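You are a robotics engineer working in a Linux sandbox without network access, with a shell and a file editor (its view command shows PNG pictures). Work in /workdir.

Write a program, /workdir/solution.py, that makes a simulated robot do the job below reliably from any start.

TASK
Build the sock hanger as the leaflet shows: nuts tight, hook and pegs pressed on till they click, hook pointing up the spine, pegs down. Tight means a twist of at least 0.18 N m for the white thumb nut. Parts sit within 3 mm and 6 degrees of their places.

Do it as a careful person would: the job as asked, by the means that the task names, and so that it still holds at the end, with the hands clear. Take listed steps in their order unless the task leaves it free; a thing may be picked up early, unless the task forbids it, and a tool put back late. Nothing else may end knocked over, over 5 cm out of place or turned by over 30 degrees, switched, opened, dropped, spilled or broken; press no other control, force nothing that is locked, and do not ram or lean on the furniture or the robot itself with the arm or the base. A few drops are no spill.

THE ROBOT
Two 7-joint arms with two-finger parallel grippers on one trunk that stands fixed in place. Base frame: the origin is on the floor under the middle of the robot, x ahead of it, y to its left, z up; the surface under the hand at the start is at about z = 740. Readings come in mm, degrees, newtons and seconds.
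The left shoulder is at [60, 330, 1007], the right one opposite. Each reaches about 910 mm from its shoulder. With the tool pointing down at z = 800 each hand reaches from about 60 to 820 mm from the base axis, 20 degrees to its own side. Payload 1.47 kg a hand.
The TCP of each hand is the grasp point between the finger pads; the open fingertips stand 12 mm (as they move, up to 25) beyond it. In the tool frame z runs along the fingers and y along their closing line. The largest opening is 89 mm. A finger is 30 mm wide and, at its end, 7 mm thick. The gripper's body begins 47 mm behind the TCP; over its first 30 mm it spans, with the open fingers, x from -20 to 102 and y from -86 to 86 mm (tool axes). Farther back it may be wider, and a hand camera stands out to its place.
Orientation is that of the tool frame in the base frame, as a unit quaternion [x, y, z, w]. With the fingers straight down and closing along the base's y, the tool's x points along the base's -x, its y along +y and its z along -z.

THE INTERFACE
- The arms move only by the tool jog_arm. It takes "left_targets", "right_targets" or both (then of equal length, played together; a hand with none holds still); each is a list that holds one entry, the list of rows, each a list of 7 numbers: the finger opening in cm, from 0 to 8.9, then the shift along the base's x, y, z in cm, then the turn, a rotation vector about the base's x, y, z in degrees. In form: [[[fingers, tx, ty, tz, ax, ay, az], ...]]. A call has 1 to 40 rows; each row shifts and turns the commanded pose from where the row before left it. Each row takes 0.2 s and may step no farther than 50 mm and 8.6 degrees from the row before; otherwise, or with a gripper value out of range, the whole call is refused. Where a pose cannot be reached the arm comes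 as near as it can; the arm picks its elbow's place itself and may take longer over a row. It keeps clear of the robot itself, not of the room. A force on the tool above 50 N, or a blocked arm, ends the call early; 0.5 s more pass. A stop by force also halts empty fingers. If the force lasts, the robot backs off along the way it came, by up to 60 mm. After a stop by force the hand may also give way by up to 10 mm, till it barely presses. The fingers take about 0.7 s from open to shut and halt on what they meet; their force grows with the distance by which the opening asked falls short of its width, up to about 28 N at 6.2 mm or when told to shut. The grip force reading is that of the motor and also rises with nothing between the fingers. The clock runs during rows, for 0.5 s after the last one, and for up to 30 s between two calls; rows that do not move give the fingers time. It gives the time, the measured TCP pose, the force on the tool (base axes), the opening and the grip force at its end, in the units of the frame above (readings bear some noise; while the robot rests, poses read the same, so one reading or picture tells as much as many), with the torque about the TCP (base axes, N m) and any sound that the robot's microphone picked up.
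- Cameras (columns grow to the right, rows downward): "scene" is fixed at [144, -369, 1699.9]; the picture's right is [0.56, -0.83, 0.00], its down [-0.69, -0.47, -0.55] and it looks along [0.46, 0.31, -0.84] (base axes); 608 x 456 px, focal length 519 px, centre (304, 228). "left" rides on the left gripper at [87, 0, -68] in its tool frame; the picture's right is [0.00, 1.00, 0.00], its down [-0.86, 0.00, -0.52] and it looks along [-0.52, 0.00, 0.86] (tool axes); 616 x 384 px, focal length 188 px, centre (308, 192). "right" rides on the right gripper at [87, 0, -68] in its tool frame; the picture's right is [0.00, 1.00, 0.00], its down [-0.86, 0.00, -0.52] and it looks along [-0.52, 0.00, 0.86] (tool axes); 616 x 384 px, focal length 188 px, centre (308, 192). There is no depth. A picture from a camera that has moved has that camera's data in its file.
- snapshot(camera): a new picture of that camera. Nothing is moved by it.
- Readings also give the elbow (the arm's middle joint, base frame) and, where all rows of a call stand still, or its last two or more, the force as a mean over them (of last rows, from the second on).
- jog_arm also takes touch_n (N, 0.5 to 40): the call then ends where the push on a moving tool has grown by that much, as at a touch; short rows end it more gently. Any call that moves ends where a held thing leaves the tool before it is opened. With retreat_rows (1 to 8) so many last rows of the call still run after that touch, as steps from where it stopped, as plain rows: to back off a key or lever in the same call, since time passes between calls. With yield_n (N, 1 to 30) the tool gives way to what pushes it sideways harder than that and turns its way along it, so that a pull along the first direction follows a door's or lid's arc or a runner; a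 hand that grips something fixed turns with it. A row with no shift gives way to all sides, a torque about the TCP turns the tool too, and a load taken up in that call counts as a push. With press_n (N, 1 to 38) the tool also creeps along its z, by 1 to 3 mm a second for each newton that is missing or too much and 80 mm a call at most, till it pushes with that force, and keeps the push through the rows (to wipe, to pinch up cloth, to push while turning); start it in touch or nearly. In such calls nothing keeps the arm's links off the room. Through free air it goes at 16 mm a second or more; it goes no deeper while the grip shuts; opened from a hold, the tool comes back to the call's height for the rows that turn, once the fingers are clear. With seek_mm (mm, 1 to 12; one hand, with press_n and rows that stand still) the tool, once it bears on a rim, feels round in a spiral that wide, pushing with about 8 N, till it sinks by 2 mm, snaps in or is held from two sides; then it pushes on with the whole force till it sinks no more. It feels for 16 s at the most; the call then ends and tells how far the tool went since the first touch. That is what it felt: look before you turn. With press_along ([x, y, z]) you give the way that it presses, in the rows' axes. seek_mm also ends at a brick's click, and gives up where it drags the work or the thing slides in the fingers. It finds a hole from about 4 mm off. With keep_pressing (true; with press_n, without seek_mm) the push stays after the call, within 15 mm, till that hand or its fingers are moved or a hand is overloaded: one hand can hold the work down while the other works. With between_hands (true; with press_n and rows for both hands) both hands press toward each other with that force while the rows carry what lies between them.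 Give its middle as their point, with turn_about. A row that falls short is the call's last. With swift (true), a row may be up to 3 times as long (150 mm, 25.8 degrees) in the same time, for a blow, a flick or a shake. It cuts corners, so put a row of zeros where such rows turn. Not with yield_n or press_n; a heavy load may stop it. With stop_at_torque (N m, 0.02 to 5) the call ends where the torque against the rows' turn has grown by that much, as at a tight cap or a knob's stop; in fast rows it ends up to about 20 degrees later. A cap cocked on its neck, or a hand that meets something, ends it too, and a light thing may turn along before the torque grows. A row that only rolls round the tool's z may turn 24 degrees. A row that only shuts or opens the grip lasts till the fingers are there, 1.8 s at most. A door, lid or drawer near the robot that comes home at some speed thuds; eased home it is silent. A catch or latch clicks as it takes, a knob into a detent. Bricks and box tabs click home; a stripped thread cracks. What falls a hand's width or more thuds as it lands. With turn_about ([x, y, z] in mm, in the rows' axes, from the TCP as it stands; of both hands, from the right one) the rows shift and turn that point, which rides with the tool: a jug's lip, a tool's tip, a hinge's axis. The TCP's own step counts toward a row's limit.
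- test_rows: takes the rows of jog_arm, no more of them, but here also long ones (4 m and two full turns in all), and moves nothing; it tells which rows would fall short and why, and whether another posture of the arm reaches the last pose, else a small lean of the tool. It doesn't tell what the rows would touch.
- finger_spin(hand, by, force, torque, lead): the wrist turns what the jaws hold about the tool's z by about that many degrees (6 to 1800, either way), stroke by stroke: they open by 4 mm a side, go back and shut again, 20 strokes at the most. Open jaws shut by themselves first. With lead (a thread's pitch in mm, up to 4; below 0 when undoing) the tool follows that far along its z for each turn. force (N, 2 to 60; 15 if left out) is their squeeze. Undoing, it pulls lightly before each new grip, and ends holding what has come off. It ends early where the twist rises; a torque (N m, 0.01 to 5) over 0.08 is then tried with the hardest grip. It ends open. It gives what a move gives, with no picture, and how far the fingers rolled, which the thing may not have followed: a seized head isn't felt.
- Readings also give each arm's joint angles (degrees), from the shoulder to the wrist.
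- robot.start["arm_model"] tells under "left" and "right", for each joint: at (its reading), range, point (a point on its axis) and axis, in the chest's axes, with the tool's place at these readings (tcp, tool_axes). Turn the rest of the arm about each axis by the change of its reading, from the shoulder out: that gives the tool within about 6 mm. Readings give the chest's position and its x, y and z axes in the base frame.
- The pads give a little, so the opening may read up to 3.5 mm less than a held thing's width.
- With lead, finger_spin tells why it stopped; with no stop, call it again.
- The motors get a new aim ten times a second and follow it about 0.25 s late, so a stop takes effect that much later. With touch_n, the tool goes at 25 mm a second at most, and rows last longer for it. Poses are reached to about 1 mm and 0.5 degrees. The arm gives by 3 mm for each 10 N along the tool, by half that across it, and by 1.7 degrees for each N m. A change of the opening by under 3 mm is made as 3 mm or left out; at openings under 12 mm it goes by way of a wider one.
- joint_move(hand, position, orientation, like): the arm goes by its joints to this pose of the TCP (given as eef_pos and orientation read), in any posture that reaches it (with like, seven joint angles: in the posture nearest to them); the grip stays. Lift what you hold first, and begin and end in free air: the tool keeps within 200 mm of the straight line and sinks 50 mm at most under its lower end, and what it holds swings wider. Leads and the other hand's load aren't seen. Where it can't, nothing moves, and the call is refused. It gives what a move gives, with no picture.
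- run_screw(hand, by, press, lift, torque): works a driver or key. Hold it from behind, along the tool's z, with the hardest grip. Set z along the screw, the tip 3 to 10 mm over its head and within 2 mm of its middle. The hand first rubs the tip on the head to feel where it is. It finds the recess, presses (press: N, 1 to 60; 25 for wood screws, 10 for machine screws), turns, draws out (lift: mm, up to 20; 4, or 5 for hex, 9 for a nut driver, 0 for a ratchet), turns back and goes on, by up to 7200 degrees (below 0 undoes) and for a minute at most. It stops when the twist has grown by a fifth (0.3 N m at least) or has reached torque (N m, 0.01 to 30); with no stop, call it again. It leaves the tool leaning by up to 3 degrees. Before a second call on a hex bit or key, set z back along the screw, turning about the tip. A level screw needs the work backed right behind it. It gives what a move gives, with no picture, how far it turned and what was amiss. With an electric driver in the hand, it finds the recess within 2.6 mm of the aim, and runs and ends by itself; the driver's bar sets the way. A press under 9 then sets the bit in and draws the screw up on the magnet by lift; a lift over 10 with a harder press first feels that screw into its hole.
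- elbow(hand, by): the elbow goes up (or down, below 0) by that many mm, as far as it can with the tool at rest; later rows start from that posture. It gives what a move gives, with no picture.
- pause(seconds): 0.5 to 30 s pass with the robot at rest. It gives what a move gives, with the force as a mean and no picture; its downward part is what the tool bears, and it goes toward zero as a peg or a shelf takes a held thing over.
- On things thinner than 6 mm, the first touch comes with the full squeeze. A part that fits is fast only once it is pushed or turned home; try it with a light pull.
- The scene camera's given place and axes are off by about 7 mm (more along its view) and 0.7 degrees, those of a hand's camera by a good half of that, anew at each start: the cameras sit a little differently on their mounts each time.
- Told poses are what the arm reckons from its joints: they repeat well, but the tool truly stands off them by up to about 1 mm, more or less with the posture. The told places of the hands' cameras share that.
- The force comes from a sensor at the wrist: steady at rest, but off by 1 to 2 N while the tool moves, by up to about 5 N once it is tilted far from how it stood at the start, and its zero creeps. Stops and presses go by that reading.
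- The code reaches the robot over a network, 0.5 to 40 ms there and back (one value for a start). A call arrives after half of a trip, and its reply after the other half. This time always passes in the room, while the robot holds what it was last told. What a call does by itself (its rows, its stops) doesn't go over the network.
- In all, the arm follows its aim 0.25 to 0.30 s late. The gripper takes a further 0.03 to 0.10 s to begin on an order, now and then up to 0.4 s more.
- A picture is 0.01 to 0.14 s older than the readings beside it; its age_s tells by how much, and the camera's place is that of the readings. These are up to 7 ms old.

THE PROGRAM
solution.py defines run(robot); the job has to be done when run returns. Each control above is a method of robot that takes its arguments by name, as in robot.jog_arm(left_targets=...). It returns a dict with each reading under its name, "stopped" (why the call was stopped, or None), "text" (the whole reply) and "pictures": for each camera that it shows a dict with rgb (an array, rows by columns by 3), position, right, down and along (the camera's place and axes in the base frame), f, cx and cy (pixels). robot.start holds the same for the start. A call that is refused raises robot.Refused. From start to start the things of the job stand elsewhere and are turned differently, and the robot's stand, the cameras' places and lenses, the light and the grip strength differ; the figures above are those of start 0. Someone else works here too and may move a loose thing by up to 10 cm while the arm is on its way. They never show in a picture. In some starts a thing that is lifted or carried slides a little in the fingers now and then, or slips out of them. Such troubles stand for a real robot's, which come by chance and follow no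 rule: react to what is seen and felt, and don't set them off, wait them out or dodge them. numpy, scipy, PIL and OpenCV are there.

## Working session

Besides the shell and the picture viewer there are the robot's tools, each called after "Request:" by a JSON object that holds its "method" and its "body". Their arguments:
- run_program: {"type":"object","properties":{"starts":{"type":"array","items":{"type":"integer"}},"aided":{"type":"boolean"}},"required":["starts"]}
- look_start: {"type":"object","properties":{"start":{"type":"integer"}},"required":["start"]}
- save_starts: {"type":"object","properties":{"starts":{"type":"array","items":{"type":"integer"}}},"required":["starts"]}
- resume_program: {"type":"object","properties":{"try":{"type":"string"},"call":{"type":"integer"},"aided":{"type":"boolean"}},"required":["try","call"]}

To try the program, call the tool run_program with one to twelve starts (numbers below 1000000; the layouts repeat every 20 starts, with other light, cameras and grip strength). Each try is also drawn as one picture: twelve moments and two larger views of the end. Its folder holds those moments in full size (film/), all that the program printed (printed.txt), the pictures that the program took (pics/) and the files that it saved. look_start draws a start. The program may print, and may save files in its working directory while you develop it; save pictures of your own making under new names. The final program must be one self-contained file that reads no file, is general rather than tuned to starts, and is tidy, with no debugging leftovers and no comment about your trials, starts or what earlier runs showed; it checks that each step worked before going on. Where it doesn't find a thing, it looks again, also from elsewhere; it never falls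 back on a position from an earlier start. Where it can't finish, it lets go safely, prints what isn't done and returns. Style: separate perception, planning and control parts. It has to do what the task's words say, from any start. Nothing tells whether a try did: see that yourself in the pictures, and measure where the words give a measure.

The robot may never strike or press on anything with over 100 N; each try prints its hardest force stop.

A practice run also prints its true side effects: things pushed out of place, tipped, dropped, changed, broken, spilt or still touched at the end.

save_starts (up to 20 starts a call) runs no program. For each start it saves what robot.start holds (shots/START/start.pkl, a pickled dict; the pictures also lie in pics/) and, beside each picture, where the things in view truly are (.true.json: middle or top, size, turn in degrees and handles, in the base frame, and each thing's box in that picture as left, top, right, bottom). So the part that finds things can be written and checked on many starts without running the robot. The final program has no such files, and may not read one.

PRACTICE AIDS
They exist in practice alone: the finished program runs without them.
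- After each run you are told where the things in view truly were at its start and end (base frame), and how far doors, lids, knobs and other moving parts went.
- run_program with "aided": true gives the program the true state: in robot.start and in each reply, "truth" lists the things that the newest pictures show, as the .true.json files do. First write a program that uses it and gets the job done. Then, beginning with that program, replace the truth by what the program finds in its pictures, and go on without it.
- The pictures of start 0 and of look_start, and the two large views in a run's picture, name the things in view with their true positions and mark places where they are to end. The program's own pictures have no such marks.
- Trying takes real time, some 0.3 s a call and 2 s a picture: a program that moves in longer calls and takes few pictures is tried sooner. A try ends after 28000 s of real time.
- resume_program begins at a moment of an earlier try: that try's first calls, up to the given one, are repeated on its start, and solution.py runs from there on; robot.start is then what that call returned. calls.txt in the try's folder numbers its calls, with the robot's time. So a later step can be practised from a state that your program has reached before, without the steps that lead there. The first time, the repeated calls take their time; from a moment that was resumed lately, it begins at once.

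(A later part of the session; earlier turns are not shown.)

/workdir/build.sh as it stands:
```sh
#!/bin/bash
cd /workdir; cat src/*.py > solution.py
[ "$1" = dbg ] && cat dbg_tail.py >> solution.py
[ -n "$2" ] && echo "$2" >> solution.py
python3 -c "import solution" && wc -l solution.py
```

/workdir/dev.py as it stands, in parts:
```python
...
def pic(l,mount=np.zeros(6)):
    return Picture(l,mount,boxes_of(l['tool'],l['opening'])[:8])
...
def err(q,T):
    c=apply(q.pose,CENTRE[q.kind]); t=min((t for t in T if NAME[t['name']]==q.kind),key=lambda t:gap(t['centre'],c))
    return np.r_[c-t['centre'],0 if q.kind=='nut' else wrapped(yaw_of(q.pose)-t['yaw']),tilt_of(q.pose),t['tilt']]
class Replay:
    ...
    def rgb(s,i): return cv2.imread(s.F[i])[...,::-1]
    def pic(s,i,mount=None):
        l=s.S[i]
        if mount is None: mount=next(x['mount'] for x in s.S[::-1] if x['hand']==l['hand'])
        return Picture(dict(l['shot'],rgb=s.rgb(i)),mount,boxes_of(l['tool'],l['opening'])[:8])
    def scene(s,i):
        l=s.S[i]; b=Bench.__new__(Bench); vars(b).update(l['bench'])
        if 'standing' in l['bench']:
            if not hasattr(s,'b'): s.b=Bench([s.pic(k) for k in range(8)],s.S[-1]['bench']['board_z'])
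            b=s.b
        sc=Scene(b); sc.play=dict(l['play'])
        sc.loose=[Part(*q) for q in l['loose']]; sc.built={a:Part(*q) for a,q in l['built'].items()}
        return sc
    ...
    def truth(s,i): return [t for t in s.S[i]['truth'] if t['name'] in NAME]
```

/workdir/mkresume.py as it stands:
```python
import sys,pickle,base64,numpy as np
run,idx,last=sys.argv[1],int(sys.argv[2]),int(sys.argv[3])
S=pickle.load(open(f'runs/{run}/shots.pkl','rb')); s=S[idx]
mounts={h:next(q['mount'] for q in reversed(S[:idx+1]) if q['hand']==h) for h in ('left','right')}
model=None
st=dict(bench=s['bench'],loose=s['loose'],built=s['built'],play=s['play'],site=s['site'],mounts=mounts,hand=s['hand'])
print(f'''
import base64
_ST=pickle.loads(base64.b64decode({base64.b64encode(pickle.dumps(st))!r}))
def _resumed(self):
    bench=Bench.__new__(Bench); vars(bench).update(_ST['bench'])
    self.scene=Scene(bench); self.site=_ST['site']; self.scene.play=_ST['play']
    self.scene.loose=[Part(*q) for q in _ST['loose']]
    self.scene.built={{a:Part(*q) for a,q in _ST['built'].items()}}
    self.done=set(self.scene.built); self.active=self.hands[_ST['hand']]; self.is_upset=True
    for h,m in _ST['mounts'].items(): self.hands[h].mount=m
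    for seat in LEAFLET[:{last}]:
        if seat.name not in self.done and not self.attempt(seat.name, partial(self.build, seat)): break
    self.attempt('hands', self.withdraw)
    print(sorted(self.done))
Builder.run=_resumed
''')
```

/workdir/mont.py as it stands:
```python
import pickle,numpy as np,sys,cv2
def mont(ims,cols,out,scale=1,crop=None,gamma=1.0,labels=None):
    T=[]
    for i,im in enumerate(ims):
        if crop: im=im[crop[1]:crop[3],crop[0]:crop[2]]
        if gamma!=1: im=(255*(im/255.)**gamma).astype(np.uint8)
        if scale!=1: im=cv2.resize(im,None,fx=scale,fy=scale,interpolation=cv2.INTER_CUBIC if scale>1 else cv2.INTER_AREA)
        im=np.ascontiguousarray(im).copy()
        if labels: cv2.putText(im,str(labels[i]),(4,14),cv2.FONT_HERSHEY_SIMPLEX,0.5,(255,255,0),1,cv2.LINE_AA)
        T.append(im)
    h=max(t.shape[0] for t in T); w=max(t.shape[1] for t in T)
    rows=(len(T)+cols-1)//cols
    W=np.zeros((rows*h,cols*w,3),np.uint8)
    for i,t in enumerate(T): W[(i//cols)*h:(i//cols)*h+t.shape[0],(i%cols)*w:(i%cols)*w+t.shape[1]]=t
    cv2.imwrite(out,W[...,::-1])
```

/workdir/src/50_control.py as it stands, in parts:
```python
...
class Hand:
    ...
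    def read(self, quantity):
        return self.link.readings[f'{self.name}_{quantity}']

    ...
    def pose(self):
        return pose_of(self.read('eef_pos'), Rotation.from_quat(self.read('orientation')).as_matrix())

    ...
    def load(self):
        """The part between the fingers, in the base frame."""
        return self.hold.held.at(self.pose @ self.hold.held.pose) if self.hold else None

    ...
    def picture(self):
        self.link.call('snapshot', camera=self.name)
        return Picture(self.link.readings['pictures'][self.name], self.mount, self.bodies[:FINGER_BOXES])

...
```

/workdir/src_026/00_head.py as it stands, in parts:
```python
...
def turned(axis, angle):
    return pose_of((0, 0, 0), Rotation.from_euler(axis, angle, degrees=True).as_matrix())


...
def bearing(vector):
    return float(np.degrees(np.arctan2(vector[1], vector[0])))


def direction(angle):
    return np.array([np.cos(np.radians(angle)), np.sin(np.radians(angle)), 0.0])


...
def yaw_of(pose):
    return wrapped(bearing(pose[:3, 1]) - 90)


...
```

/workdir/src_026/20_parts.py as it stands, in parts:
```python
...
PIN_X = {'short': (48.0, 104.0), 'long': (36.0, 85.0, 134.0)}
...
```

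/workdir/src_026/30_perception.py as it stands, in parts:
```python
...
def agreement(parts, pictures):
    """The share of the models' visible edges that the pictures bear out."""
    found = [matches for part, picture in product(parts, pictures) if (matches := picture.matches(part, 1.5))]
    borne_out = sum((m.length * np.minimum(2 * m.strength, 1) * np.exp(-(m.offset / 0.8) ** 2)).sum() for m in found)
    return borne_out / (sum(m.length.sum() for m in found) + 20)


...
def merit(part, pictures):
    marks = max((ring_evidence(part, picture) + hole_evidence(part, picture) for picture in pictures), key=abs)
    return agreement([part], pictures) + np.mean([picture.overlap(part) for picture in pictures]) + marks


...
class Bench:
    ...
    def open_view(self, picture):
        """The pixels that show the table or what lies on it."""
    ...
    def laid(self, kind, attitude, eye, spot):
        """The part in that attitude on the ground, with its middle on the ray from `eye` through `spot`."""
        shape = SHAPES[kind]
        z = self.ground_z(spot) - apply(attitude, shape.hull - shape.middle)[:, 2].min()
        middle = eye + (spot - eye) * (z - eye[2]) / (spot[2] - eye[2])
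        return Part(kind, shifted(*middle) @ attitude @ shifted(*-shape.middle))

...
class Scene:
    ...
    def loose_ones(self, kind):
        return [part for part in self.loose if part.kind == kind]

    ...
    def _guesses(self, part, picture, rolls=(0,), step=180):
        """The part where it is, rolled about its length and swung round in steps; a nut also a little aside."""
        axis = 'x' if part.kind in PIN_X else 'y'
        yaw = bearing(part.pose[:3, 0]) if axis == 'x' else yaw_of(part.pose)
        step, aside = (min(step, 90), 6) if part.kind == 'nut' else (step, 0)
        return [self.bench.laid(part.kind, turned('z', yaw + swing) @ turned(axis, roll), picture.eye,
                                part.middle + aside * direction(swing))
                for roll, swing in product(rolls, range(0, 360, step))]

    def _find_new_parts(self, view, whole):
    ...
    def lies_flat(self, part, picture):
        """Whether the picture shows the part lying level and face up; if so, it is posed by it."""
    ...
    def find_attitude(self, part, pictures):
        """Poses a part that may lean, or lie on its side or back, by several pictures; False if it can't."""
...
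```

```bash
cd /workdir; sed -n 1,400p src/30_perception.py
```

```text
# ======================================================================================================
# Perception: pictures and the fitting of models to them
# ======================================================================================================

Matches = namedtuple('Matches', 'points pixels normals offset strength length gradient')

# How far a fit may shift (mm) and turn (rad) a part: one that lies on known ground, one that may be tilted,
# the assembly as a hand's camera sees it, a nut on its stud, and, in tool axes, a part between the fingers.
LYING = (50, 50, 0.01, 1e-4, 1e-4, 1)
ANYHOW = (50, 50, 6, 0.4, 0.4, 1)
UNCALIBRATED = (50, 50, 5, 0.015, 0.015, 1)
ANCHORED = (50, 50, 0.7, 0.003, 0.003, 1)
ON_STUD = (0.7, 0.7, 1.5, 0.003, 0.003, 1e-4)
IN_HAND = (4, 1, 0.7, 0.005, 0.05, 0.03)
SURE = 0.4                      # the share of a part's edges that has to be found for its pose to be trusted
WIDE_SEARCH, NARROW_SEARCH = (5, 4, 3, 2, 1.5, 1.5), (3, 2, 1.5, 1.5)


def square(size):
    return np.ones((size, size), np.uint8)


def fill(mask, corners, value):
    cv2.fillConvexPoly(mask, cv2.convexHull(np.round(corners * 8).clip(-1e5, 1e5).astype(np.int32)), value, shift=3)


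def sample(image, pixels, interpolation=cv2.INTER_LINEAR, border=cv2.BORDER_CONSTANT):
    return cv2.remap(image, pixels.astype(np.float32), None, interpolation, borderMode=border)


def without_colour_cast(rgb):
    r, g, b = cv2.split(cv2.GaussianBlur(rgb, (0, 0), 0.7))
    total = r + g + b + 20
    grey = (np.abs(r + b - 2 * g) < 0.08 * total) & (np.abs(r - b) < 0.07 * total) & (total > 140) & (total < 700)
    if grey.sum() < 500:
        return rgb
    cast = np.median(rgb[grey] / total[grey, None], axis=0)
    return rgb * (cast.mean() / cast)


class Picture:
    """A hand camera's picture: its colour classes and the signals in which the parts' edges show."""

    def __init__(self, shot, mount, fingers):
        self.focal, self.centre = shot['f'], np.array([shot['cx'], shot['cy']]) - 0.5
        u, _, vt = np.linalg.svd(np.c_[shot['right'], shot['down'], shot['along']])
        self.told = pose_of(shot['position'], u @ vt)
        self.pose = self.told @ twisted(mount)
        self.clear = np.zeros(shot['rgb'].shape[:2], np.uint8)
        self.clear[2:int(self.centre[1] + 0.69 * self.focal), 2:-2] = 1      # the gripper's body fills the rest
        self.clear = self.behind(fingers).clear

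        rgb = without_colour_cast(shot['rgb'].astype(np.float32))
        r, g, b = cv2.split(rgb)
        magenta = 4 * (r + b - 2 * g) / (cv2.GaussianBlur(r + g + b, (0, 0), 3) + 30)
        self.signals = {'pink': magenta, 'teal': -magenta, 'white': np.log(b + 12), 'shade': np.log(rgb.mean(2) + 12)}

        r, g, b = cv2.split(cv2.GaussianBlur(rgb, (0, 0), 0.7))
        total = r + g + b + 20
        magenta, yellow, teal = (r + b - 2 * g) / total, (r - b) / total, (g - r) / total
        ground = np.where(cv2.erode(self.clear, square(7)), b, np.median(b[self.clear > 0]))
        bright = b > 1.35 * cv2.morphologyEx(ground, cv2.MORPH_OPEN, square(65)) + 15
        classes = {'pink': magenta > 0.085, 'teal': teal > 0.055,
                   'wood': (yellow > 0.06) & (magenta < 0.04) & (magenta > -0.15),
                   'white': bright & (np.abs(magenta) < 0.05) & (np.abs(yellow) < 0.065) & (teal < 0.04)}
        self.classes = {name: cv2.morphologyEx(mask.astype(np.uint8), cv2.MORPH_OPEN, square(2))
                        for name, mask in classes.items()}

    @property
    def eye(self):
        return self.pose[:3, 3]

    def project(self, points):
        local = (points - self.eye) @ self.pose[:3, :3]
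        return self.centre + self.focal * local[..., :2] / np.maximum(local[..., 2:], 1)

    def rays(self, pixels):
        flat = (pixels - self.centre) / self.focal
        return np.concatenate([flat, np.ones_like(flat[..., :1])], -1) @ self.pose[:3, :3].T

    def ground(self, pixels, z):
        rays = self.rays(pixels)
        return self.eye + rays * (z - self.eye[2]) / np.minimum(rays[..., 2:], -1e-3)

    def blur(self, point):
        """Millimetres per pixel at a point on the bench."""
        ray = point - self.eye
        return ray @ ray / self.focal / max(-ray[2], 1)

    def is_clear(self, points):
        return sample(self.clear, self.project(points)[None], cv2.INTER_NEAREST)[0] > 0

    def silhouette(self, bodies, margin=0):
        mask = np.zeros_like(self.clear)
        for body in bodies:
            if ((body - self.eye) @ self.pose[:3, 2]).min() > 10:
                fill(mask, self.project(body), 1)
        return cv2.dilate(mask, square(2 * margin + 1))

    def behind(self, bodies):
        """This picture with all that the convex bodies hide left out."""
        rest = copy(self)
        rest.clear = self.clear & (1 - self.silhouette(bodies, margin=2))
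        return rest

    def around(self, point, radius):
        """This picture with all but a level disc round the point left out."""
        rest = copy(self)
        rest.clear = self.clear & self.silhouette([np.insert(arc(*point[:2], radius), 2, point[2], axis=1)])
        return rest

    def shows(self, part):
        return self.is_clear(part.cloud).mean()

    def cover(self, part):
        """The share of the part's silhouette that has its colour."""
        inside = (self.silhouette(part.bodies) & self.clear) > 0
        return self.classes[part.shape.colour][inside].mean() if inside.any() else 0.0

    def overlap(self, part):
        """Like `cover`, but the part's colour just outside its silhouette counts against it."""
        inside = self.silhouette(part.bodies)
        around = cv2.dilate(inside, square(2 * int(10 / self.blur(part.middle)) + 1))
        coloured = self.classes[part.shape.colour] & around
        return (inside & coloured & self.clear).sum() / (((inside | coloured) & self.clear).sum() + 1)

    def matches(self, part, reach):
        """For each edge sample of the model, the picture's edge within `reach` pixels across it."""
        shape, rotation = part.shape, part.pose[:3, :3]
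        index, side, is_outline, length = shape.edges(apply(inverse(part.pose), self.eye), rotation[2])
        points = apply(part.pose, shape.points[index])
        seen = self.is_clear(points) if len(index) else np.zeros(0, bool)
        if seen.sum() < 5:
            return None
        index, side, is_outline, length, points = (values[seen] for values in (index, side, is_outline, length, points))
        pixels = self.project(points)
        along = self.project(points + 0.1 * shape.tangent[index] @ rotation.T) - pixels
        outward = self.project(points + 0.1 * side @ rotation.T) - pixels
        normals = np.c_[-along[:, 1], along[:, 0]] / np.maximum(np.linalg.norm(along, axis=1), 1e-9)[:, None]
        normals *= np.sign((outward * normals).sum(1))[:, None]

        steps = np.arange(-reach - 1.5, reach + 1.51, 0.5)
        across = pixels[:, None] + steps[:, None] * normals[:, None]
        colour, shade = (sample(self.signals[name], across, cv2.INTER_CUBIC, cv2.BORDER_REPLICATE)
                         for name in (shape.colour, 'shade'))
        profile = np.where(is_outline[:, None], colour, shade)
        fall = (profile[:, :-4] + profile[:, 1:-3] - profile[:, 3:-1] - profile[:, 4:]) / 2
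        before, peak, after, steps = fall[:, :-2], fall[:, 1:-1], fall[:, 2:], steps[3:-3]
        merit = np.where((peak >= before) & (peak > after), peak, 0) * np.exp(-0.5 * (steps / reach) ** 2)
        best = np.arange(len(merit)), merit.argmax(1)
        bend = np.minimum(before[best] - 2 * peak[best] + after[best], -1e-6)
        offset = steps[best[1]] + np.clip(0.25 * (before[best] - after[best]) / bend, -0.25, 0.25)
        strength = np.clip((np.where(merit[best] > 0, peak[best], 0) - 0.04) / 0.2, 0, 1)

        scale = self.focal / ((points - self.eye) @ self.pose[:3, 2])
        gradient = np.c_[normals, -(normals * (pixels - self.centre)).sum(1) / self.focal] * scale[:, None]
        return Matches(points, pixels, normals, offset, strength, np.minimum(length * scale, 2),
                       gradient @ self.pose[:3, :3].T)


def fit(parts, pictures, freedom, reaches=WIDE_SEARCH, axes=np.eye(3)):
    """Moves the parts as one rigid body until their edges meet those in the pictures."""
    pivot, moved = np.mean([part.middle for part in parts], axis=0), np.zeros(6)
    turned_axes = np.kron(np.eye(2), axes)
    prior = turned_axes @ np.diag(1 / np.square(freedom)) @ turned_axes.T
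    for reach in reaches:
        normal, pull = prior.copy(), -prior @ moved
        for part, picture in product(parts, pictures):
            if found := picture.matches(part, reach):
                weight = 0.3 * found.strength * found.length / (1 + (found.offset / (0.35 * reach)) ** 2) ** 2
                jacobian = np.c_[found.gradient, np.cross(found.points - pivot, found.gradient)]
                normal += jacobian.T @ (jacobian * weight[:, None])
                pull += jacobian.T @ (weight * found.offset)
        step = np.linalg.solve(normal, pull)
        motion = nudged(shifted(*pivot), step) @ shifted(*-pivot)
        for part in parts:
            part.pose = motion @ part.pose
        pivot, moved = pivot + step[:3], moved + step


def slide_onto_colour(parts, picture, within=16.0):
    """Shifts the parts over the ground to where their silhouettes cover most of their colours; returns that share."""
    middle = np.mean([part.middle for part in parts], axis=0)
    reach = int(np.clip(within * picture.focal / np.linalg.norm(middle - picture.eye), 2, 200))
    scores, area = np.zeros((2 * reach + 1, 2 * reach + 1), np.float32), 1
    for part in parts:
        stencil = picture.silhouette(part.bodies)
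        left, top, width, height = cv2.boundingRect(stencil)
        area += int(stencil.sum())
        if width:
            colour = np.pad(np.where(picture.clear, picture.classes[part.shape.colour], 0.4), reach)
            field = colour[top:top + height + 2 * reach, left:left + width + 2 * reach]
            stencil = stencil[top:top + height, left:left + width]
            scores += cv2.matchTemplate(field.astype(np.float32), stencil.astype(np.float32), cv2.TM_CCORR)
    steps = np.indices(scores.shape)[::-1].reshape(2, -1).T - reach
    step = steps[np.argmax((scores.ravel() + 1) * (1 - 0.15 * np.linalg.norm(steps, axis=1) / reach))]
    shift = picture.ground(picture.project(middle) + step, middle[2]) - middle
    for part in parts:
        part.pose = shifted(*shift) @ part.pose
    return scores.max() / area


def slide_in_depth(part, pictures):
    """Moves the part along the first picture's line of sight to where the other pictures show it too."""
    sight = (part.middle - pictures[0].eye) / (part.middle - pictures[0].eye)[2]
    moved = [part.at(shifted(*sight * height) @ part.pose) for height in (0, 4, -4, 8, -8, 12, -12, 17)]
    part.pose = max(moved, key=lambda guess: sum(picture.overlap(guess) for picture in pictures[1:])).pose


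def agreement(parts, pictures):
    """The share of the models' visible edges that the pictures bear out."""
    found = [matches for part, picture in product(parts, pictures) if (matches := picture.matches(part, 1.5))]
    borne_out = sum((m.length * np.minimum(2 * m.strength, 1) * np.exp(-(m.offset / 0.8) ** 2)).sum() for m in found)
    return borne_out / (sum(m.length.sum() for m in found) + 20)


def ring_evidence(part, picture):
    """Above zero where a peg's spring ring cuts across the pink of its handles as it should, below where it doesn't."""
    sight = picture.eye - part.middle
    if part.kind != 'peg' or picture.blur(part.middle) > 1.3 or sight @ part.pose[:3, 2] < 0.6 * np.linalg.norm(sight):
        return 0.0
    handles = np.array([[(side * 5.3, -26.7, 11.4), (side * 4.85, -29.3, 11.4), (side * 4.4, -31.9, 11.4)]
                        for side in (-1, 1)])
    before, crossing, after = sample(picture.signals['pink'], picture.project(apply(part.pose, handles))).mean(0)
    dip = 1 - 2 * crossing / max(before + after, 0.1)
    return float(np.clip(2 * (dip - 0.12), -0.2, 0.2))


def hole_evidence(part, picture):
    """Above zero where the end of a nut that faces the camera is open or closed as it should be, else below."""
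    facing = unit(picture.eye - part.middle) @ part.pose[:3, 2]
    if part.kind != 'nut' or picture.blur(part.middle) > 1.5 or abs(facing) < 0.5:
        return 0.0
    rings = np.insert([arc(0, 0, radius, count=12) for radius in (2, 7)], 2, 18.0 * (facing > 0), axis=2)
    middle, rim = sample(picture.signals['shade'], picture.project(apply(part.pose, rings)))
    return float(np.clip(np.median(rim) - np.percentile(middle, 25) - 0.3, -0.15, 0.15) * -np.sign(facing))


def merit(part, pictures):
    marks = max((ring_evidence(part, picture) + hole_evidence(part, picture) for picture in pictures), key=abs)
    return agreement([part], pictures) + np.mean([picture.overlap(part) for picture in pictures]) + marks


def best_fit(guesses, pictures, freedom):
    for guess in guesses:
        slide_onto_colour([guess], pictures[0])
        fit([guess], pictures, freedom)
    return max(guesses, key=lambda guess: merit(guess, pictures))


def refit_held(held, tool, picture):
    """The part between the fingers, in the tool frame, as the picture shows it; None if it doesn't."""
    guesses = [held.at(tool @ shifted(x=slide) @ held.pose) for slide in (0, 5, -5, 10, -10)]
    for guess in guesses:
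        fit([guess], [picture], IN_HAND, axes=tool[:3, :3])
    best = max(guesses, key=lambda guess: agreement([guess], [picture]) + 0.05 * (guess is guesses[0]))
    return held.at(inverse(tool) @ best.pose) if agreement([best], [picture]) > 0.75 * SURE else None


@cache
def stencils(kind, cell):
    """The part's outline from above, about its middle, at yaws fine enough for a first guess."""
    shape = SHAPES[kind]
    half = int(shape.radius / cell) + 1
    found = []
    for yaw in np.linspace(0, 360, 1 if kind == 'nut' else 2 * int(shape.radius * 0.45), endpoint=False):
        stencil = np.zeros((2 * half + 1, 2 * half + 1), np.float32)
        for body in shape.bodies:
            fill(stencil, apply(turned('z', yaw), body - shape.middle)[:, :2] / cell + half, 1)
        found.append((yaw, stencil))
    return found


def explain_blob(picture, blob, kinds, bench, cell=2.5):
    """The parts, lying flat, whose outlines make up a blob of their colour."""
    z = bench.board_z + 3
    spots = picture.ground(np.argwhere(blob)[:, ::-1], z)
    margin = max(SHAPES[kind].radius for kind in kinds) + 10
    low, high = spots.min(0) - margin, spots.max(0) + margin
    x, y = np.meshgrid(np.arange(low[0], high[0], cell), np.arange(low[1], high[1], cell))
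    cells = np.dstack([x, y, np.full_like(x, z)])
    votes = sample(np.where(blob, 1, -0.7 * picture.clear).astype(np.float32), picture.project(cells))
    parts = []
    while len(parts) < 4:
        ranked = []
        for kind in kinds:
            for yaw, stencil in stencils(kind, cell):
                _, score, _, (column, row) = cv2.minMaxLoc(cv2.matchTemplate(votes, stencil, cv2.TM_CCORR))
                if score > 0.2 * stencil.sum():
                    ranked.append((score, kind, yaw, row, column, stencil))
        if not ranked:
            break
        _, kind, yaw, row, column, stencil = max(ranked, key=lambda entry: entry[0])
        size = len(stencil)
        votes[row:row + size, column:column + size][cv2.dilate(stencil, square(5)) > 0] = -0.2
        guesses = [bench.laid(kind, turned('z', yaw + flip), picture.eye, cells[row + size // 2, column + size // 2])
                   for flip in (0, 180)]
        parts.append(best_fit(guesses, [picture], LYING))
    return parts


def sightings(pictures, parts):
    """Which points of which part show where in which picture, however far off the camera's told place is."""
    found = []
    for (view, picture), (index, part) in product(enumerate(pictures), enumerate(parts)):
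        if picture.blur(part.middle) < 2.6 and picture.shows(part) > 0.45:
            guesses = [part.at(shifted(z=z) @ part.pose) for z in (-6, 0, 6)]
            fitted = best_fit(guesses, [picture], UNCALIBRATED)
            if agreement([fitted], [picture]) > 0.5:
                edges = picture.matches(fitted, 1.5)
                found.append((view, index, apply(inverse(fitted.pose), edges.points),
                              edges.pixels + edges.normals * edges.offset[:, None], edges.normals,
                              0.5 * np.sqrt(edges.strength * edges.length)))
    return found


def calibrate(pictures, parts):
    """A camera's true seat on its hand, from level parts that it saw from several sides; None if it saw too few."""
    def residuals(values):
        slacks, places = np.split(values[6:].reshape(-1, 3), [len(pictures)])
        errors = [2 * slacks.ravel(), 0.01 * places.ravel(), 0.1 * values[:3], 50 * values[3:6]]
        for view, index, points, pixels, normals, weight in seen:
            picture, (x, y, yaw) = pictures[view], places[index]
            camera = shifted(*slacks[view]) @ picture.told @ twisted(values[:6])
            local = apply(inverse(camera) @ parts[index].pose @ level(x, y, 0, yaw), points)
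            miss = picture.centre + picture.focal * local[:, :2] / local[:, 2:] - pixels
            errors.append(weight * (miss * normals).sum(1))
        return np.concatenate(errors)

    values = np.zeros(6 + 3 * len(pictures) + 3 * len(parts))
    for _ in range(2):
        seen = sightings(pictures, parts)
        sides = {(index, round(bearing(pictures[view].told[:3, 0]) / 60)) for view, index, *_ in seen}
        if len(sides) - len({index for index, _ in sides}) < 2:
            return None
        values = least_squares(residuals, values, loss='soft_l1', f_scale=0.3, x_scale='jac', max_nfev=15).x
        for picture in pictures:
            picture.pose = picture.told @ twisted(values[:6])
    return values[:6]


# ======================================================================================================
# Perception: the bench and the parts on it
# ======================================================================================================

GRID_CELL, GRID_CORNER, GRID_SIZE = 3.0, np.array([120.0, -900.0]), (600, 330)
LEAFLET_HEIGHT, LEAFLET_LEAN = 275.0, 0.45


def grid_points(z):
    rows, columns = np.indices(GRID_SIZE)
    return np.dstack([GRID_CORNER[0] + GRID_CELL * columns, GRID_CORNER[1] + GRID_CELL * rows, np.full(GRID_SIZE, z)])


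def regions(mask, least_area):
    """The outlines of a grid mask's regions in mm, the largest first."""
    outlines = cv2.findContours(mask.astype(np.uint8), cv2.RETR_EXTERNAL, cv2.CHAIN_APPROX_NONE)[0]
    outlines = [(GRID_CORNER + GRID_CELL * outline[:, 0]).astype(np.float32) for outline in outlines]
    return sorted((outline for outline in outlines if cv2.contourArea(outline) > least_area),
                  key=cv2.contourArea, reverse=True)


def side_planes(outline):
    """Upright planes (normal, offset) round an outline's convex hull, facing outward."""
    return np.insert(ConvexHull(outline).equations, 2, 0.0, axis=1)


def rectangle_planes(outline):
    """The four sides of a rectangular outline, regardless of bumps on them."""
    rough = side_planes(cv2.boxPoints(cv2.minAreaRect(outline)))
    nearest = (outline @ rough[:, :2].T + rough[:, 3]).argmax(1)
    normal = max(rough, key=lambda plane: plane[0])[:2]
    for side in np.flatnonzero(rough[:, 0] < -0.7):
        dx, dy, _, _ = cv2.fitLine(outline[nearest == side], cv2.DIST_L1, 0, 0.01, 0.001).ravel()
        normal = np.array([dy, -dx]) * np.sign(dy)
    planes = []
    for side, plane in enumerate(rough):
        way = direction(bearing(normal) + 90 * round((bearing(plane) - bearing(normal)) / 90))
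        planes.append(np.r_[way, -np.median(outline[nearest == side] @ way[:2])])
    return np.array(planes)


def outside(planes, points):
    """How far the points are outside a convex solid; below zero within it."""
    return (points @ planes[:, :3].T + planes[:, 3]).max(-1)


class Bench:
    """The wooden table, the dark board on it, and what stands in the hands' way: leaflet and side walls."""

    def __init__(self, pictures, board_z):
        self.board_z, self.table_z = board_z, board_z - BOARD_THICKNESS
        cells = grid_points(board_z)
        seen, wood = np.zeros(GRID_SIZE), np.zeros(GRID_SIZE)
        for picture in pictures:
            pixels = picture.project(cells)
            seen += sample(picture.clear, pixels, cv2.INTER_NEAREST)
            wood += sample(picture.classes['wood'] & picture.clear, pixels, cv2.INTER_NEAREST)
```

```bash
cd /workdir; cat dev.py; head -8 runs/028_start48/trace.txt | cut -c1-200; ls runs/028_start48/pics | head -8
```

```text
"""development helpers: loads the sources and replays logged pictures"""
import glob,pickle,time
for f in sorted(glob.glob('/workdir/src/*.py')): exec(compile(open(f).read(),f,'exec'))
from mont import mont
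np.set_printoptions(suppress=True,precision=2,linewidth=200)
NAME={'white hanger spine':'spine','long teal bar':'long','short teal bar':'short','pink hanger peg':'peg','white hanger hook':'hook','white thumb nut':'nut'}
CENTRE=dict(spine=(0,0,13.5),long=(0,-6,7),short=(0,-6,7),peg=(0,-25.7,6),hook=(0,33,8),nut=(0,0,9))
def boxes_of(tool,opening):
    return [apply(tool,np.array(list(product(*b.T)))) for b in gripper_boxes(opening)]
def pic(l,mount=np.zeros(6)):
    return Picture(l,mount,boxes_of(l['tool'],l['opening'])[:8])
def overlay(parts,p,rgb,size=300,pad=12):
    ms=[m for q in parts if (m:=p.matches(q,1.5))]
    if not ms: return np.zeros((10,10,3),np.uint8)
    uv=np.vstack([m.pixels for m in ms])
    x0,y0=np.maximum(uv.min(0)-pad,0).astype(int); x1,y1=(uv.max(0)+pad).astype(int)
    im=(255*(rgb[y0:y1,x0:x1]/255.)**.65).astype(np.uint8); s=size/max(im.shape[:2])
    im=cv2.resize(im,None,fx=s,fy=s,interpolation=cv2.INTER_CUBIC)
    for m in ms:
        for q,o,w in zip(m.pixels,m.offset,m.strength):
            cv2.circle(im,tuple((((q-(x0,y0)+.5)*s-.5)*8).round().astype(int)),7,(0,255,0) if w>.2 and abs(o)<.8 else (255,0,0),-1,cv2.LINE_AA,3)
    return im
def draw_bench(b,parts=(),s=.4):
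    im=np.full((int(1000*s),int(1800*s),3),255,np.uint8)
    X,Y=np.meshgrid(1120-np.arange(im.shape[0])/s,900-np.arange(im.shape[1])/s,indexing='ij'); P=np.dstack([X,Y,0*X+b.table_z])
    im[outside(b.table,P)<0]=(220,190,130); im[outside(b.board,P)<0]=(60,60,70)
    for pl in b.leaflets+b.walls: im[outside(pl,P)<0]//=np.array([1,2,2],np.uint8)
    for q in parts:
        for body in q.bodies: fill(im,np.c_[(900-body[:,1])*s,(1120-body[:,0])*s],dict(pink=(255,60,160),teal=(0,200,180),white=(255,255,255))[q.shape.colour])
    return im
def truths(L):
    T={}
    for l in L:
        for t in l['truth'] or []:
            if t['name'] in NAME: T[t['name'],tuple(np.round(np.array(t['centre'])/6))]=t
    return list(T.values())
def err(q,T):
    c=apply(q.pose,CENTRE[q.kind]); t=min((t for t in T if NAME[t['name']]==q.kind),key=lambda t:gap(t['centre'],c))
    return np.r_[c-t['centre'],0 if q.kind=='nut' else wrapped(yaw_of(q.pose)-t['yaw']),tilt_of(q.pose),t['tilt']]
class Replay:
    def __init__(s,d):
        s.d=d if d.startswith('runs') else sorted(glob.glob(f'runs/*{d}'))[-1]; s.S=pickle.load(open(s.d+'/shots.pkl','rb'))
        s.F=[f for f in sorted(glob.glob(s.d+'/pics/*.png')) if '/000_' not in f]
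        assert len(s.F)==len(s.S),(len(s.F),len(s.S))
    def rgb(s,i): return cv2.imread(s.F[i])[...,::-1]
    def pic(s,i,mount=None):
        l=s.S[i]
        if mount is None: mount=next(x['mount'] for x in s.S[::-1] if x['hand']==l['hand'])
        return Picture(dict(l['shot'],rgb=s.rgb(i)),mount,boxes_of(l['tool'],l['opening'])[:8])
    def scene(s,i):
        l=s.S[i]; b=Bench.__new__(Bench); vars(b).update(l['bench'])
        if 'standing' in l['bench']:
            if not hasattr(s,'b'): s.b=Bench([s.pic(k) for k in range(8)],s.S[-1]['bench']['board_z'])
            b=s.b
        sc=Scene(b); sc.play=dict(l['play'])
        sc.loose=[Part(*q) for q in l['loose']]; sc.built={a:Part(*q) for a,q in l['built'].items()}
        return sc
    def held(s,i):
        l=s.S[i]; return l['held'] and Part(l['held'][0],l['tool']@l['held'][1])
    def truth(s,i): return [t for t in s.S[i]['truth'] if t['name'] in NAME]
  305.2 > recover ()
  305.2   #1 picture 0 left
  305.2   scene  +<long [538,44,757] y-89 t0> err[-0.7,56.6,-36.7,0.5]tt0 frame[-1.6,-0.4,-0.2] err[-1.2,-0.1,0.8,-0.0]tt0 play[0.1]
  305.2 < recover  -> None 
  305.2 > build ( long bar)
  305.2   = next_part ( long bar [604.0,-12.0,750.3,-89.6] ) -> (<long [538,44,757] y-89 t0> [541.9,-13.1,750.3,-89.0]) 
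  305.2   > take ( <long [538,44,757] y-89 t0> [541.9,-13.1,750.3,-89.0])
  308.0     #2 jog_arm left 5  [543.8,43.3,829.7] F [0.1,0.1,-0.6] w 30.4 q [29,27,2,105,-1,48,-57]    
191_left.json
191_left.png
193_left.json
193_left.png
195_left.json
195_left.png
197_left.json
197_left.png
```

```bash
cd /workdir; python3 - <<'E'
def sub(path, a, b):
    s=open(path).read(); assert s.count(a)==1,(path,a,s.count(a)); open(path,'w').write(s.replace(a,b))
V='src/30_perception.py'
sub(V,'''        """The part where it is, rolled about its length and swung round in steps; a nut also a little aside."""
        axis = 'x' if part.kind in PIN_X else 'y'
        yaw = bearing(part.pose[:3, 0]) if axis == 'x' else yaw_of(part.pose)
        step, aside = (min(step, 90), 6) if part.kind == 'nut' else (step, 0)
        return [self.bench.laid(part.kind, turned('z', yaw + swing) @ turned(axis, roll), picture.eye,
                                part.middle + aside * direction(swing))
                for roll, swing in product(rolls, range(0, 360, step))]
''','''        """The part where it is, rolled about its length and swung round in steps.

        A nut is also tried a little aside, and a bar one pin farther along, where it looks much the same.
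        """
        axis, yaw, slides = 'y', yaw_of(part.pose), (0,)
        if part.kind in PIN_X:
            axis, yaw, slides = 'x', bearing(part.pose[:3, 0]), np.ptp(PIN_X[part.kind][:2]) * np.array([0, 1, -1])
        elif part.kind == 'nut':
            step, slides = min(step, 90), (6,)
        return [self.bench.laid(part.kind, turned('z', yaw + swing) @ turned(axis, roll), picture.eye,
                                part.middle + slide * direction(yaw + swing))
                for slide, roll, swing in product(slides, rolls, range(0, 360, step))]
''')
E
cat > t28.py <<'E'
from dev import *
import glob
R=Replay.__new__(Replay); R.d='runs/028_start48'; R.S=pickle.load(open(R.d+'/shots.pkl','rb')); R.F=sorted(glob.glob(R.d+'/pics/*.png'))[-len(R.S):]
print(len(R.S),len(glob.glob(R.d+'/pics/*.png')))
for i in (1,4,5,6):
    sc=R.scene(i); q=sc.loose_ones('long')[0]; T=R.truth(i); p=R.pic(i)
    print(i,'before',err(q,T)); t=time.time()
    q.examined=False; ok=sc.lies_flat(q,p); print('  flat',ok,err(q,T),round(agreement([q],[p]),2),round(time.time()-t,1))
sc=R.scene(1); q=sc.loose_ones('long')[0]; t=time.time(); P=[R.pic(i) for i in (1,2,3)]
print(sc.find_attitude(q,P),err(q,R.truth(1)),merit(q,P),time.time()-t)
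cv2.imwrite('v/t28.png',np.vstack([R.rgb(0),R.rgb(1)])[...,::-1])
E
python3 t28.py
```

```text
33 33
1 before [ 1.32 57.62  0.35  0.47  0.    0.  ]
  flat False [ 1.32 57.62  0.35  0.47  0.    0.  ] 0.05 0.7
4 before [-2.99 48.82  0.34  0.68  0.    0.  ]
  flat True [-1.13 -0.27  0.35  0.57  0.    0.  ] 0.75 0.7
5 before [-2.46 48.75  0.34  0.56  0.    0.  ]
  flat True [-0.58 -0.48  0.35  0.33  0.    0.  ] 0.75 0.7
6 before [-2.46 48.75  0.34  0.56  0.    0.  ]
  flat True [0.56 0.9  0.35 0.35 0.   0.  ] 0.79 0.7
True [-1.59 -0.19  0.34  0.7   0.    0.  ] 1.4029372870192893 22.057546854019165
```

View /workdir/v/t28.png

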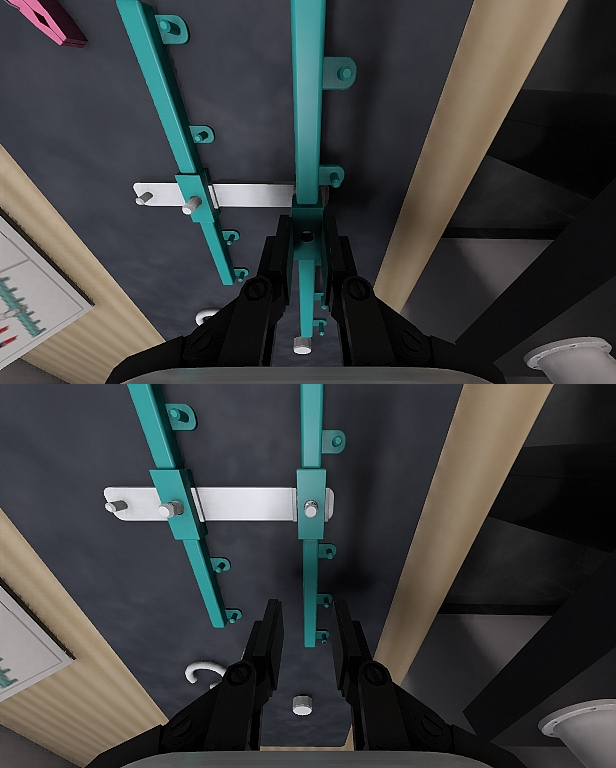

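```bash
cd /workdir; ./build.sh dbg; python3 mkresume.py 026_start48 41 3 >> solution.py; python3 -c "import solution"
```

```text
2353 solution.py
```

Request:
{"method": "resume_program", "body": {"try": "026_start48", "call": 163, "aided": true}}

```text
start 48: the program ran to its end; ended at 1330 s after 733 calls; force stops 0; side effects: none; picture: runs/029_start48/film.png
truly, at the start (base frame, mm): white hanger spine middle [649.0, 96.0, 763.0], turned 123.0 degrees; short teal bar middle [542.0, 465.0, 754.0], turned 165.0 degrees; long teal bar middle [615.0, 332.0, 757.0], turned 0.0 degrees; white thumb nut middle [546.0, 255.0, 759.0], turned 22.0 degrees; pink hanger peg middle [765.0, -128.0, 756.0], turned -111.0 degrees; pink hanger peg middle [495.0, -293.0, 756.0], turned -171.0 degrees; pink hanger peg middle [753.0, -218.0, 756.0], turned 18.0 degrees; pink hanger peg middle [714.0, -398.0, 746.0], turned -61.0 degrees; white thumb nut middle [533.0, 5.0, 759.0], turned -135.0 degrees; pink hanger peg middle [643.0, -112.0, 756.0], turned 3.0 degrees; pink hanger peg middle [643.0, -183.0, 756.0], turned -117.0 degrees; pink hanger peg middle [621.0, -241.0, 756.0], turned -90.0 degrees; pink hanger peg middle [582.0, -398.0, 746.0], turned -74.0 degrees; pink hanger peg middle [523.0, -113.0, 756.0], turned 77.0 degrees; pink hanger peg middle [671.0, -330.0, 756.0], turned 98.0 degrees; white hanger hook middle [666.0, 210.0, 758.0], turned -179.0 degrees
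truly, at the end (base frame, mm): white hanger spine middle [606.0, -3.0, 763.0], turned -89.0 degrees; short teal bar middle [626.0, -3.0, 757.0], turned -91.0 degrees; long teal bar middle [428.0, 145.0, 750.0], turned 41.0 degrees; white thumb nut middle [546.0, 255.0, 759.0], turned 22.0 degrees; pink hanger peg middle [765.0, -128.0, 756.0], turned -111.0 degrees; pink hanger peg middle [495.0, -293.0, 756.0], turned -171.0 degrees; pink hanger peg middle [753.0, -218.0, 756.0], turned 18.0 degrees; pink hanger peg middle [714.0, -398.0, 746.0], turned -61.0 degrees; white thumb nut middle [570.0, 206.0, 759.0], turned 108.0 degrees; pink hanger peg middle [539.0, -211.0, 756.0], turned -60.0 degrees; pink hanger peg middle [643.0, -183.0, 756.0], turned -117.0 degrees; pink hanger peg middle [621.0, -241.0, 756.0], turned -90.0 degrees; pink hanger peg middle [582.0, -398.0, 746.0], turned -74.0 degrees; pink hanger peg middle [689.0, -136.0, 756.0], turned -150.0 degrees; pink hanger peg middle [671.0, -330.0, 756.0], turned 98.0 degrees; white hanger hook middle [666.0, 210.0, 758.0], turned -179.0 degrees
long bar: the left hand was stopped in row 1 (left hand): the held thing left the tool; the commanded pose is now the measured one
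long bar: the part is nowhere to be seen
long bar: the part is nowhere to be seen
long bar: the part is nowhere to be seen
long bar: the part is nowhere to be seen
long bar: the part is nowhere to be seen
long bar: the part is nowhere to be seen
long bar: the part is nowhere to be seen
long bar: the part is nowhere to be seen
long bar: the part is nowhere to be seen
['short bar', 'spine']
t 1330.1 cpu 219
```

```bash
cd /workdir; d=$(ls -d runs/*_start48 | tail -1); echo $d; grep -v picture $d/trace.txt | cut -c1-170 | sed 's/ q \[[^]]*\]//' | grep -v "aim_at" | sed -n 1,70p
```

```text
runs/029_start48
  312.9 > recover ()
  312.9   scene  +<long [565,109,757] y1 t0> err[94.6,15.2,-217.7,1.3]tt15 +<long [545,90,757] y179 t0> err[75.1,-3.8,-217.7,179.0]tt15
  312.9 < recover  -> None 
  312.9 > build ( long bar)
  312.9   = next_part ( long bar [604.0,-12.0,750.3,-89.6] ) -> (<long [565,109,757] y1 t0> None) 
  312.9   > take ( <long [565,109,757] y1 t0> None)
  320.7       #2 jog_arm left 2  [462.9,99.2,1013.8] F [0.5,-0.1,-0.9] w 18.0    
  320.7       > swing_to (left [462.9,99.2,1013.8]f-0p15)
  321.9         #3 joint_move left 0  [463.0,99.1,1013.8] F [0.4,0.2,-0.8] w 18.0    
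  321.9       < swing_to  -> None 
  324.1       #4 jog_arm left 8  [489.6,142.1,820.9] F [0.1,0.1,-0.8] w 18.0    
  324.1     > examine ( <long [565,109,757] y1 t0> )
  328.9         #6 jog_arm left 7  [488.4,83.1,825.9] F [0.0,0.2,1.7] w 18.0    
  331.8         #8 jog_arm left 11  [483.2,117.3,825.1] F [-0.7,-0.3,2.0] w 18.0    
  331.8       = find_attitude ( <long [516,109,757] y-178 t180> (  )) -> False merit0.21
  331.8     < examine  -> None <long [516,109,757] y-178 t180> err[37.6,3.0,-42.7,145.9]tt17 agr0.04
  331.8   < take  -> None 
  331.8   = next_part ( long bar [604.0,-12.0,750.3,-89.6] ) -> (<long [545,90,757] y179 t0> [542.3,-12.6,750.3,-89.5]) 
  331.8   > take ( <long [545,90,757] y179 t0> [542.3,-12.6,750.3,-89.5])
  345.3     #10 jog_arm left 9  [545.3,84.5,829.6] F [0.4,0.2,-0.4] w 30.4    
  345.3     scene  +<nut [570,205,759] y-12 t0> err[-0.5,-0.9,0.3,0.0]tt0 -<nut [599,148,759] y-135 t0> frame[0.9,5.7,-1.2] err[-0.9,-3.3,0.8,-1.7]tt0 play[-0.1]
  345.3     > examine ( <long [545,90,757] y179 t0> )
  349.3         #12 jog_arm left 9  [464.8,102.0,825.0] F [0.2,0.2,-0.3] w 0.0    
  352.1         #14 jog_arm left 11  [467.1,68.1,824.5] F [0.1,0.0,-0.2] w 0.0    
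  352.1       = find_attitude ( <long [375,128,747] y-1 t175> (  )) -> False merit0.55
  352.1     < examine  -> None <long [375,128,747] y-1 t175> err[-96.9,24.5,-10.0,-33.7]tt0 agr0.19
  352.1   < take  -> None 
  352.1   = next_part ( long bar [604.0,-12.0,750.3,-89.6] ) -> (None None) 
  352.1   > search_for ( long)
  379.5     #16 jog_arm left 10  [463.6,284.9,1001.6] F [0.4,0.1,-0.4] w 0.0    
  379.5     scene  +<long [471,104,757] y33 t0> err[-1.0,0.4,0.3,0.5]tt0
  379.5   < search_for  -> None 
  379.5   = next_part ( long bar [604.0,-12.0,750.3,-89.6] ) -> (<long [471,104,757] y33 t0> [543.1,-5.6,750.3,-90.7]) 
  379.5   > take ( <long [471,104,757] y33 t0> [543.1,-5.6,750.3,-90.7])
  382.9     #18 jog_arm left 9  [468.1,109.1,829.2] F [0.4,0.3,-0.3] w 30.8    
  382.9     scene  frame[0.1,3.1,2.1] err[-0.8,-0.3,0.8,0.4]tt0 play[-0.1]
  382.9     > examine ( <long [471,104,757] y33 t0> )
  387.4         #20 jog_arm left 9  [412.0,48.6,825.4] F [0.3,0.3,-0.2] w 0.0    
  388.5         #22 jog_arm left 2  [411.9,48.5,839.9] F [0.2,0.3,-0.3] w 0.0    
  388.5         > swing_to (left [411.9,48.5,839.9]f1p-25)
  389.7           #23 joint_move left 0  [411.6,48.1,839.7] F [0.0,0.4,-0.3] w 0.0    
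  389.7         < swing_to  -> None 
  392.5         #24 jog_arm left 11  [394.2,78.6,824.8] F [0.2,0.5,-0.4] w 0.0    
  392.5       = find_attitude ( <long [471,104,756] y33 t1> (  )) -> True merit1.56
  392.5     < examine  -> None <long [471,104,756] y33 t1> err[-1.0,-0.3,-1.1,0.3]tt0 agr0.78
  415.3     #26 jog_arm left 8  [468.3,108.2,829.2] F [0.4,0.1,-0.2] w 30.8    
  415.3     > examine ( <long [471,104,756] y33 t1> )
  415.3     < examine  -> None <long [471,103,756] y33 t1> err[-0.7,-0.6,-1.1,0.3]tt0 agr0.82
  415.3     > grasp (left <hold left g0 [468.1,108.4,782.3]f33p0 c-0.5 fits>)
  417.0       #28 jog_arm left 2  [467.5,109.7,803.8] F [0.4,0.1,-0.2] w 30.8    
  418.8         #29 jog_arm left 6 {'touch_n': 4} [468.1,108.3,782.5] F [0.3,0.0,-0.1] w 30.8    
  418.8       = feel_toward (left [468.1,108.4,782.3]f33p0) -> 0.24 
  419.9       #30 jog_arm left 1  [468.1,108.3,782.6] F [0.5,0.0,0.0] w 18.0    
  421.1       #31 jog_arm left 3  [468.6,108.2,828.9] F [0.4,0.2,-0.2] w 8.8    
  421.1     < grasp  -> None 
  421.1   < take  -> left 
  421.1   > put_in ( left long bar)
  421.1     > line_up ( left long bar)
  421.5       #32 jog_arm left 19  [468.6,108.3,828.6] F [0.5,0.1,-0.3] w 0.0  stopped in row 1 (left hand): the held thing left the tool; the 
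  421.5     ! line_up the left hand was stopped in row 1 (left hand): the held thing left the tool; the commanded pose is now the measured one
  421.5   ! put_in the left hand was stopped in row 1 (left hand): the held thing left the tool; the commanded pose is now the measured one
  421.5 ! build the left hand was stopped in row 1 (left hand): the held thing left the tool; the commanded pose is now the measured one
  421.5 > recover ()
  421.5 < recover  -> None 
  421.5 > build ( long bar)
  421.5   = next_part ( long bar [604.0,-12.0,750.3,-89.6] ) -> (None None) 
  421.5   > search_for ( long)
  424.9     #34 jog_arm left 9  [463.2,284.9,1002.0] F [0.5,0.0,-0.4] w 0.0    
  426.7     #36 jog_arm left 2  [463.4,284.8,1023.1] F [0.4,0.0,-0.7] w 0.0    
  426.7     > swing_to (left [463.4,284.8,1023.1]f-0p15)
```

```bash
cd /workdir; cat > t29.py <<'E'
from dev import *
import glob
R=Replay.__new__(Replay); R.d='runs/029_start48'; R.S=pickle.load(open(R.d+'/shots.pkl','rb')); F=sorted(glob.glob(R.d+'/pics/*.png'),key=lambda f:int(f.split('/')[-1].split('_')[0])); print(len(R.S),len(F)); R.F=F[-len(R.S):]
idx=[i for i,s in enumerate(R.S) if 32<s['call']<60][:12]
ims=[]
for i in idx:
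    T=[t for t in R.truth(i) if 'long' in t['name']]
    print(i,R.S[i]['call'],R.S[i]['hand'],[(t['centre'],t['yaw'],t['tilt']) for t in T])
if __name__=='__main__':
    for i in idx[:4]:
        sc=R.scene(i); p=R.pic(i); ov=sc.bench.open_view(p)
        im=R.rgb(i).copy(); im[ov==0]=(im[ov==0]*.5+(70,0,0)).astype(np.uint8); ims.append(im)
    cv2.imwrite('v/t29.png',np.vstack([np.hstack(ims[:2]),np.hstack(ims[2:4])])[...,::-1])
E
python3 t29.py
```

```text
328 329
12 33 left [([428.0, 145.0, 750.0], 41.0, 171)]
13 35 left [([428.0, 145.0, 750.0], 41.0, 171)]
14 39 left [([428.0, 145.0, 750.0], 41.0, 171)]
15 43 left [([428.0, 145.0, 750.0], 41.0, 171)]
16 45 left [([428.0, 145.0, 750.0], 41.0, 171)]
17 48 right [([428.0, 145.0, 750.0], 41.0, 171)]
18 50 right [([428.0, 145.0, 750.0], 41.0, 171)]
19 54 right [([428.0, 145.0, 750.0], 41.0, 171)]
20 56 right [([428.0, 145.0, 750.0], 41.0, 171)]
21 58 right [([428.0, 145.0, 750.0], 41.0, 171)]
```

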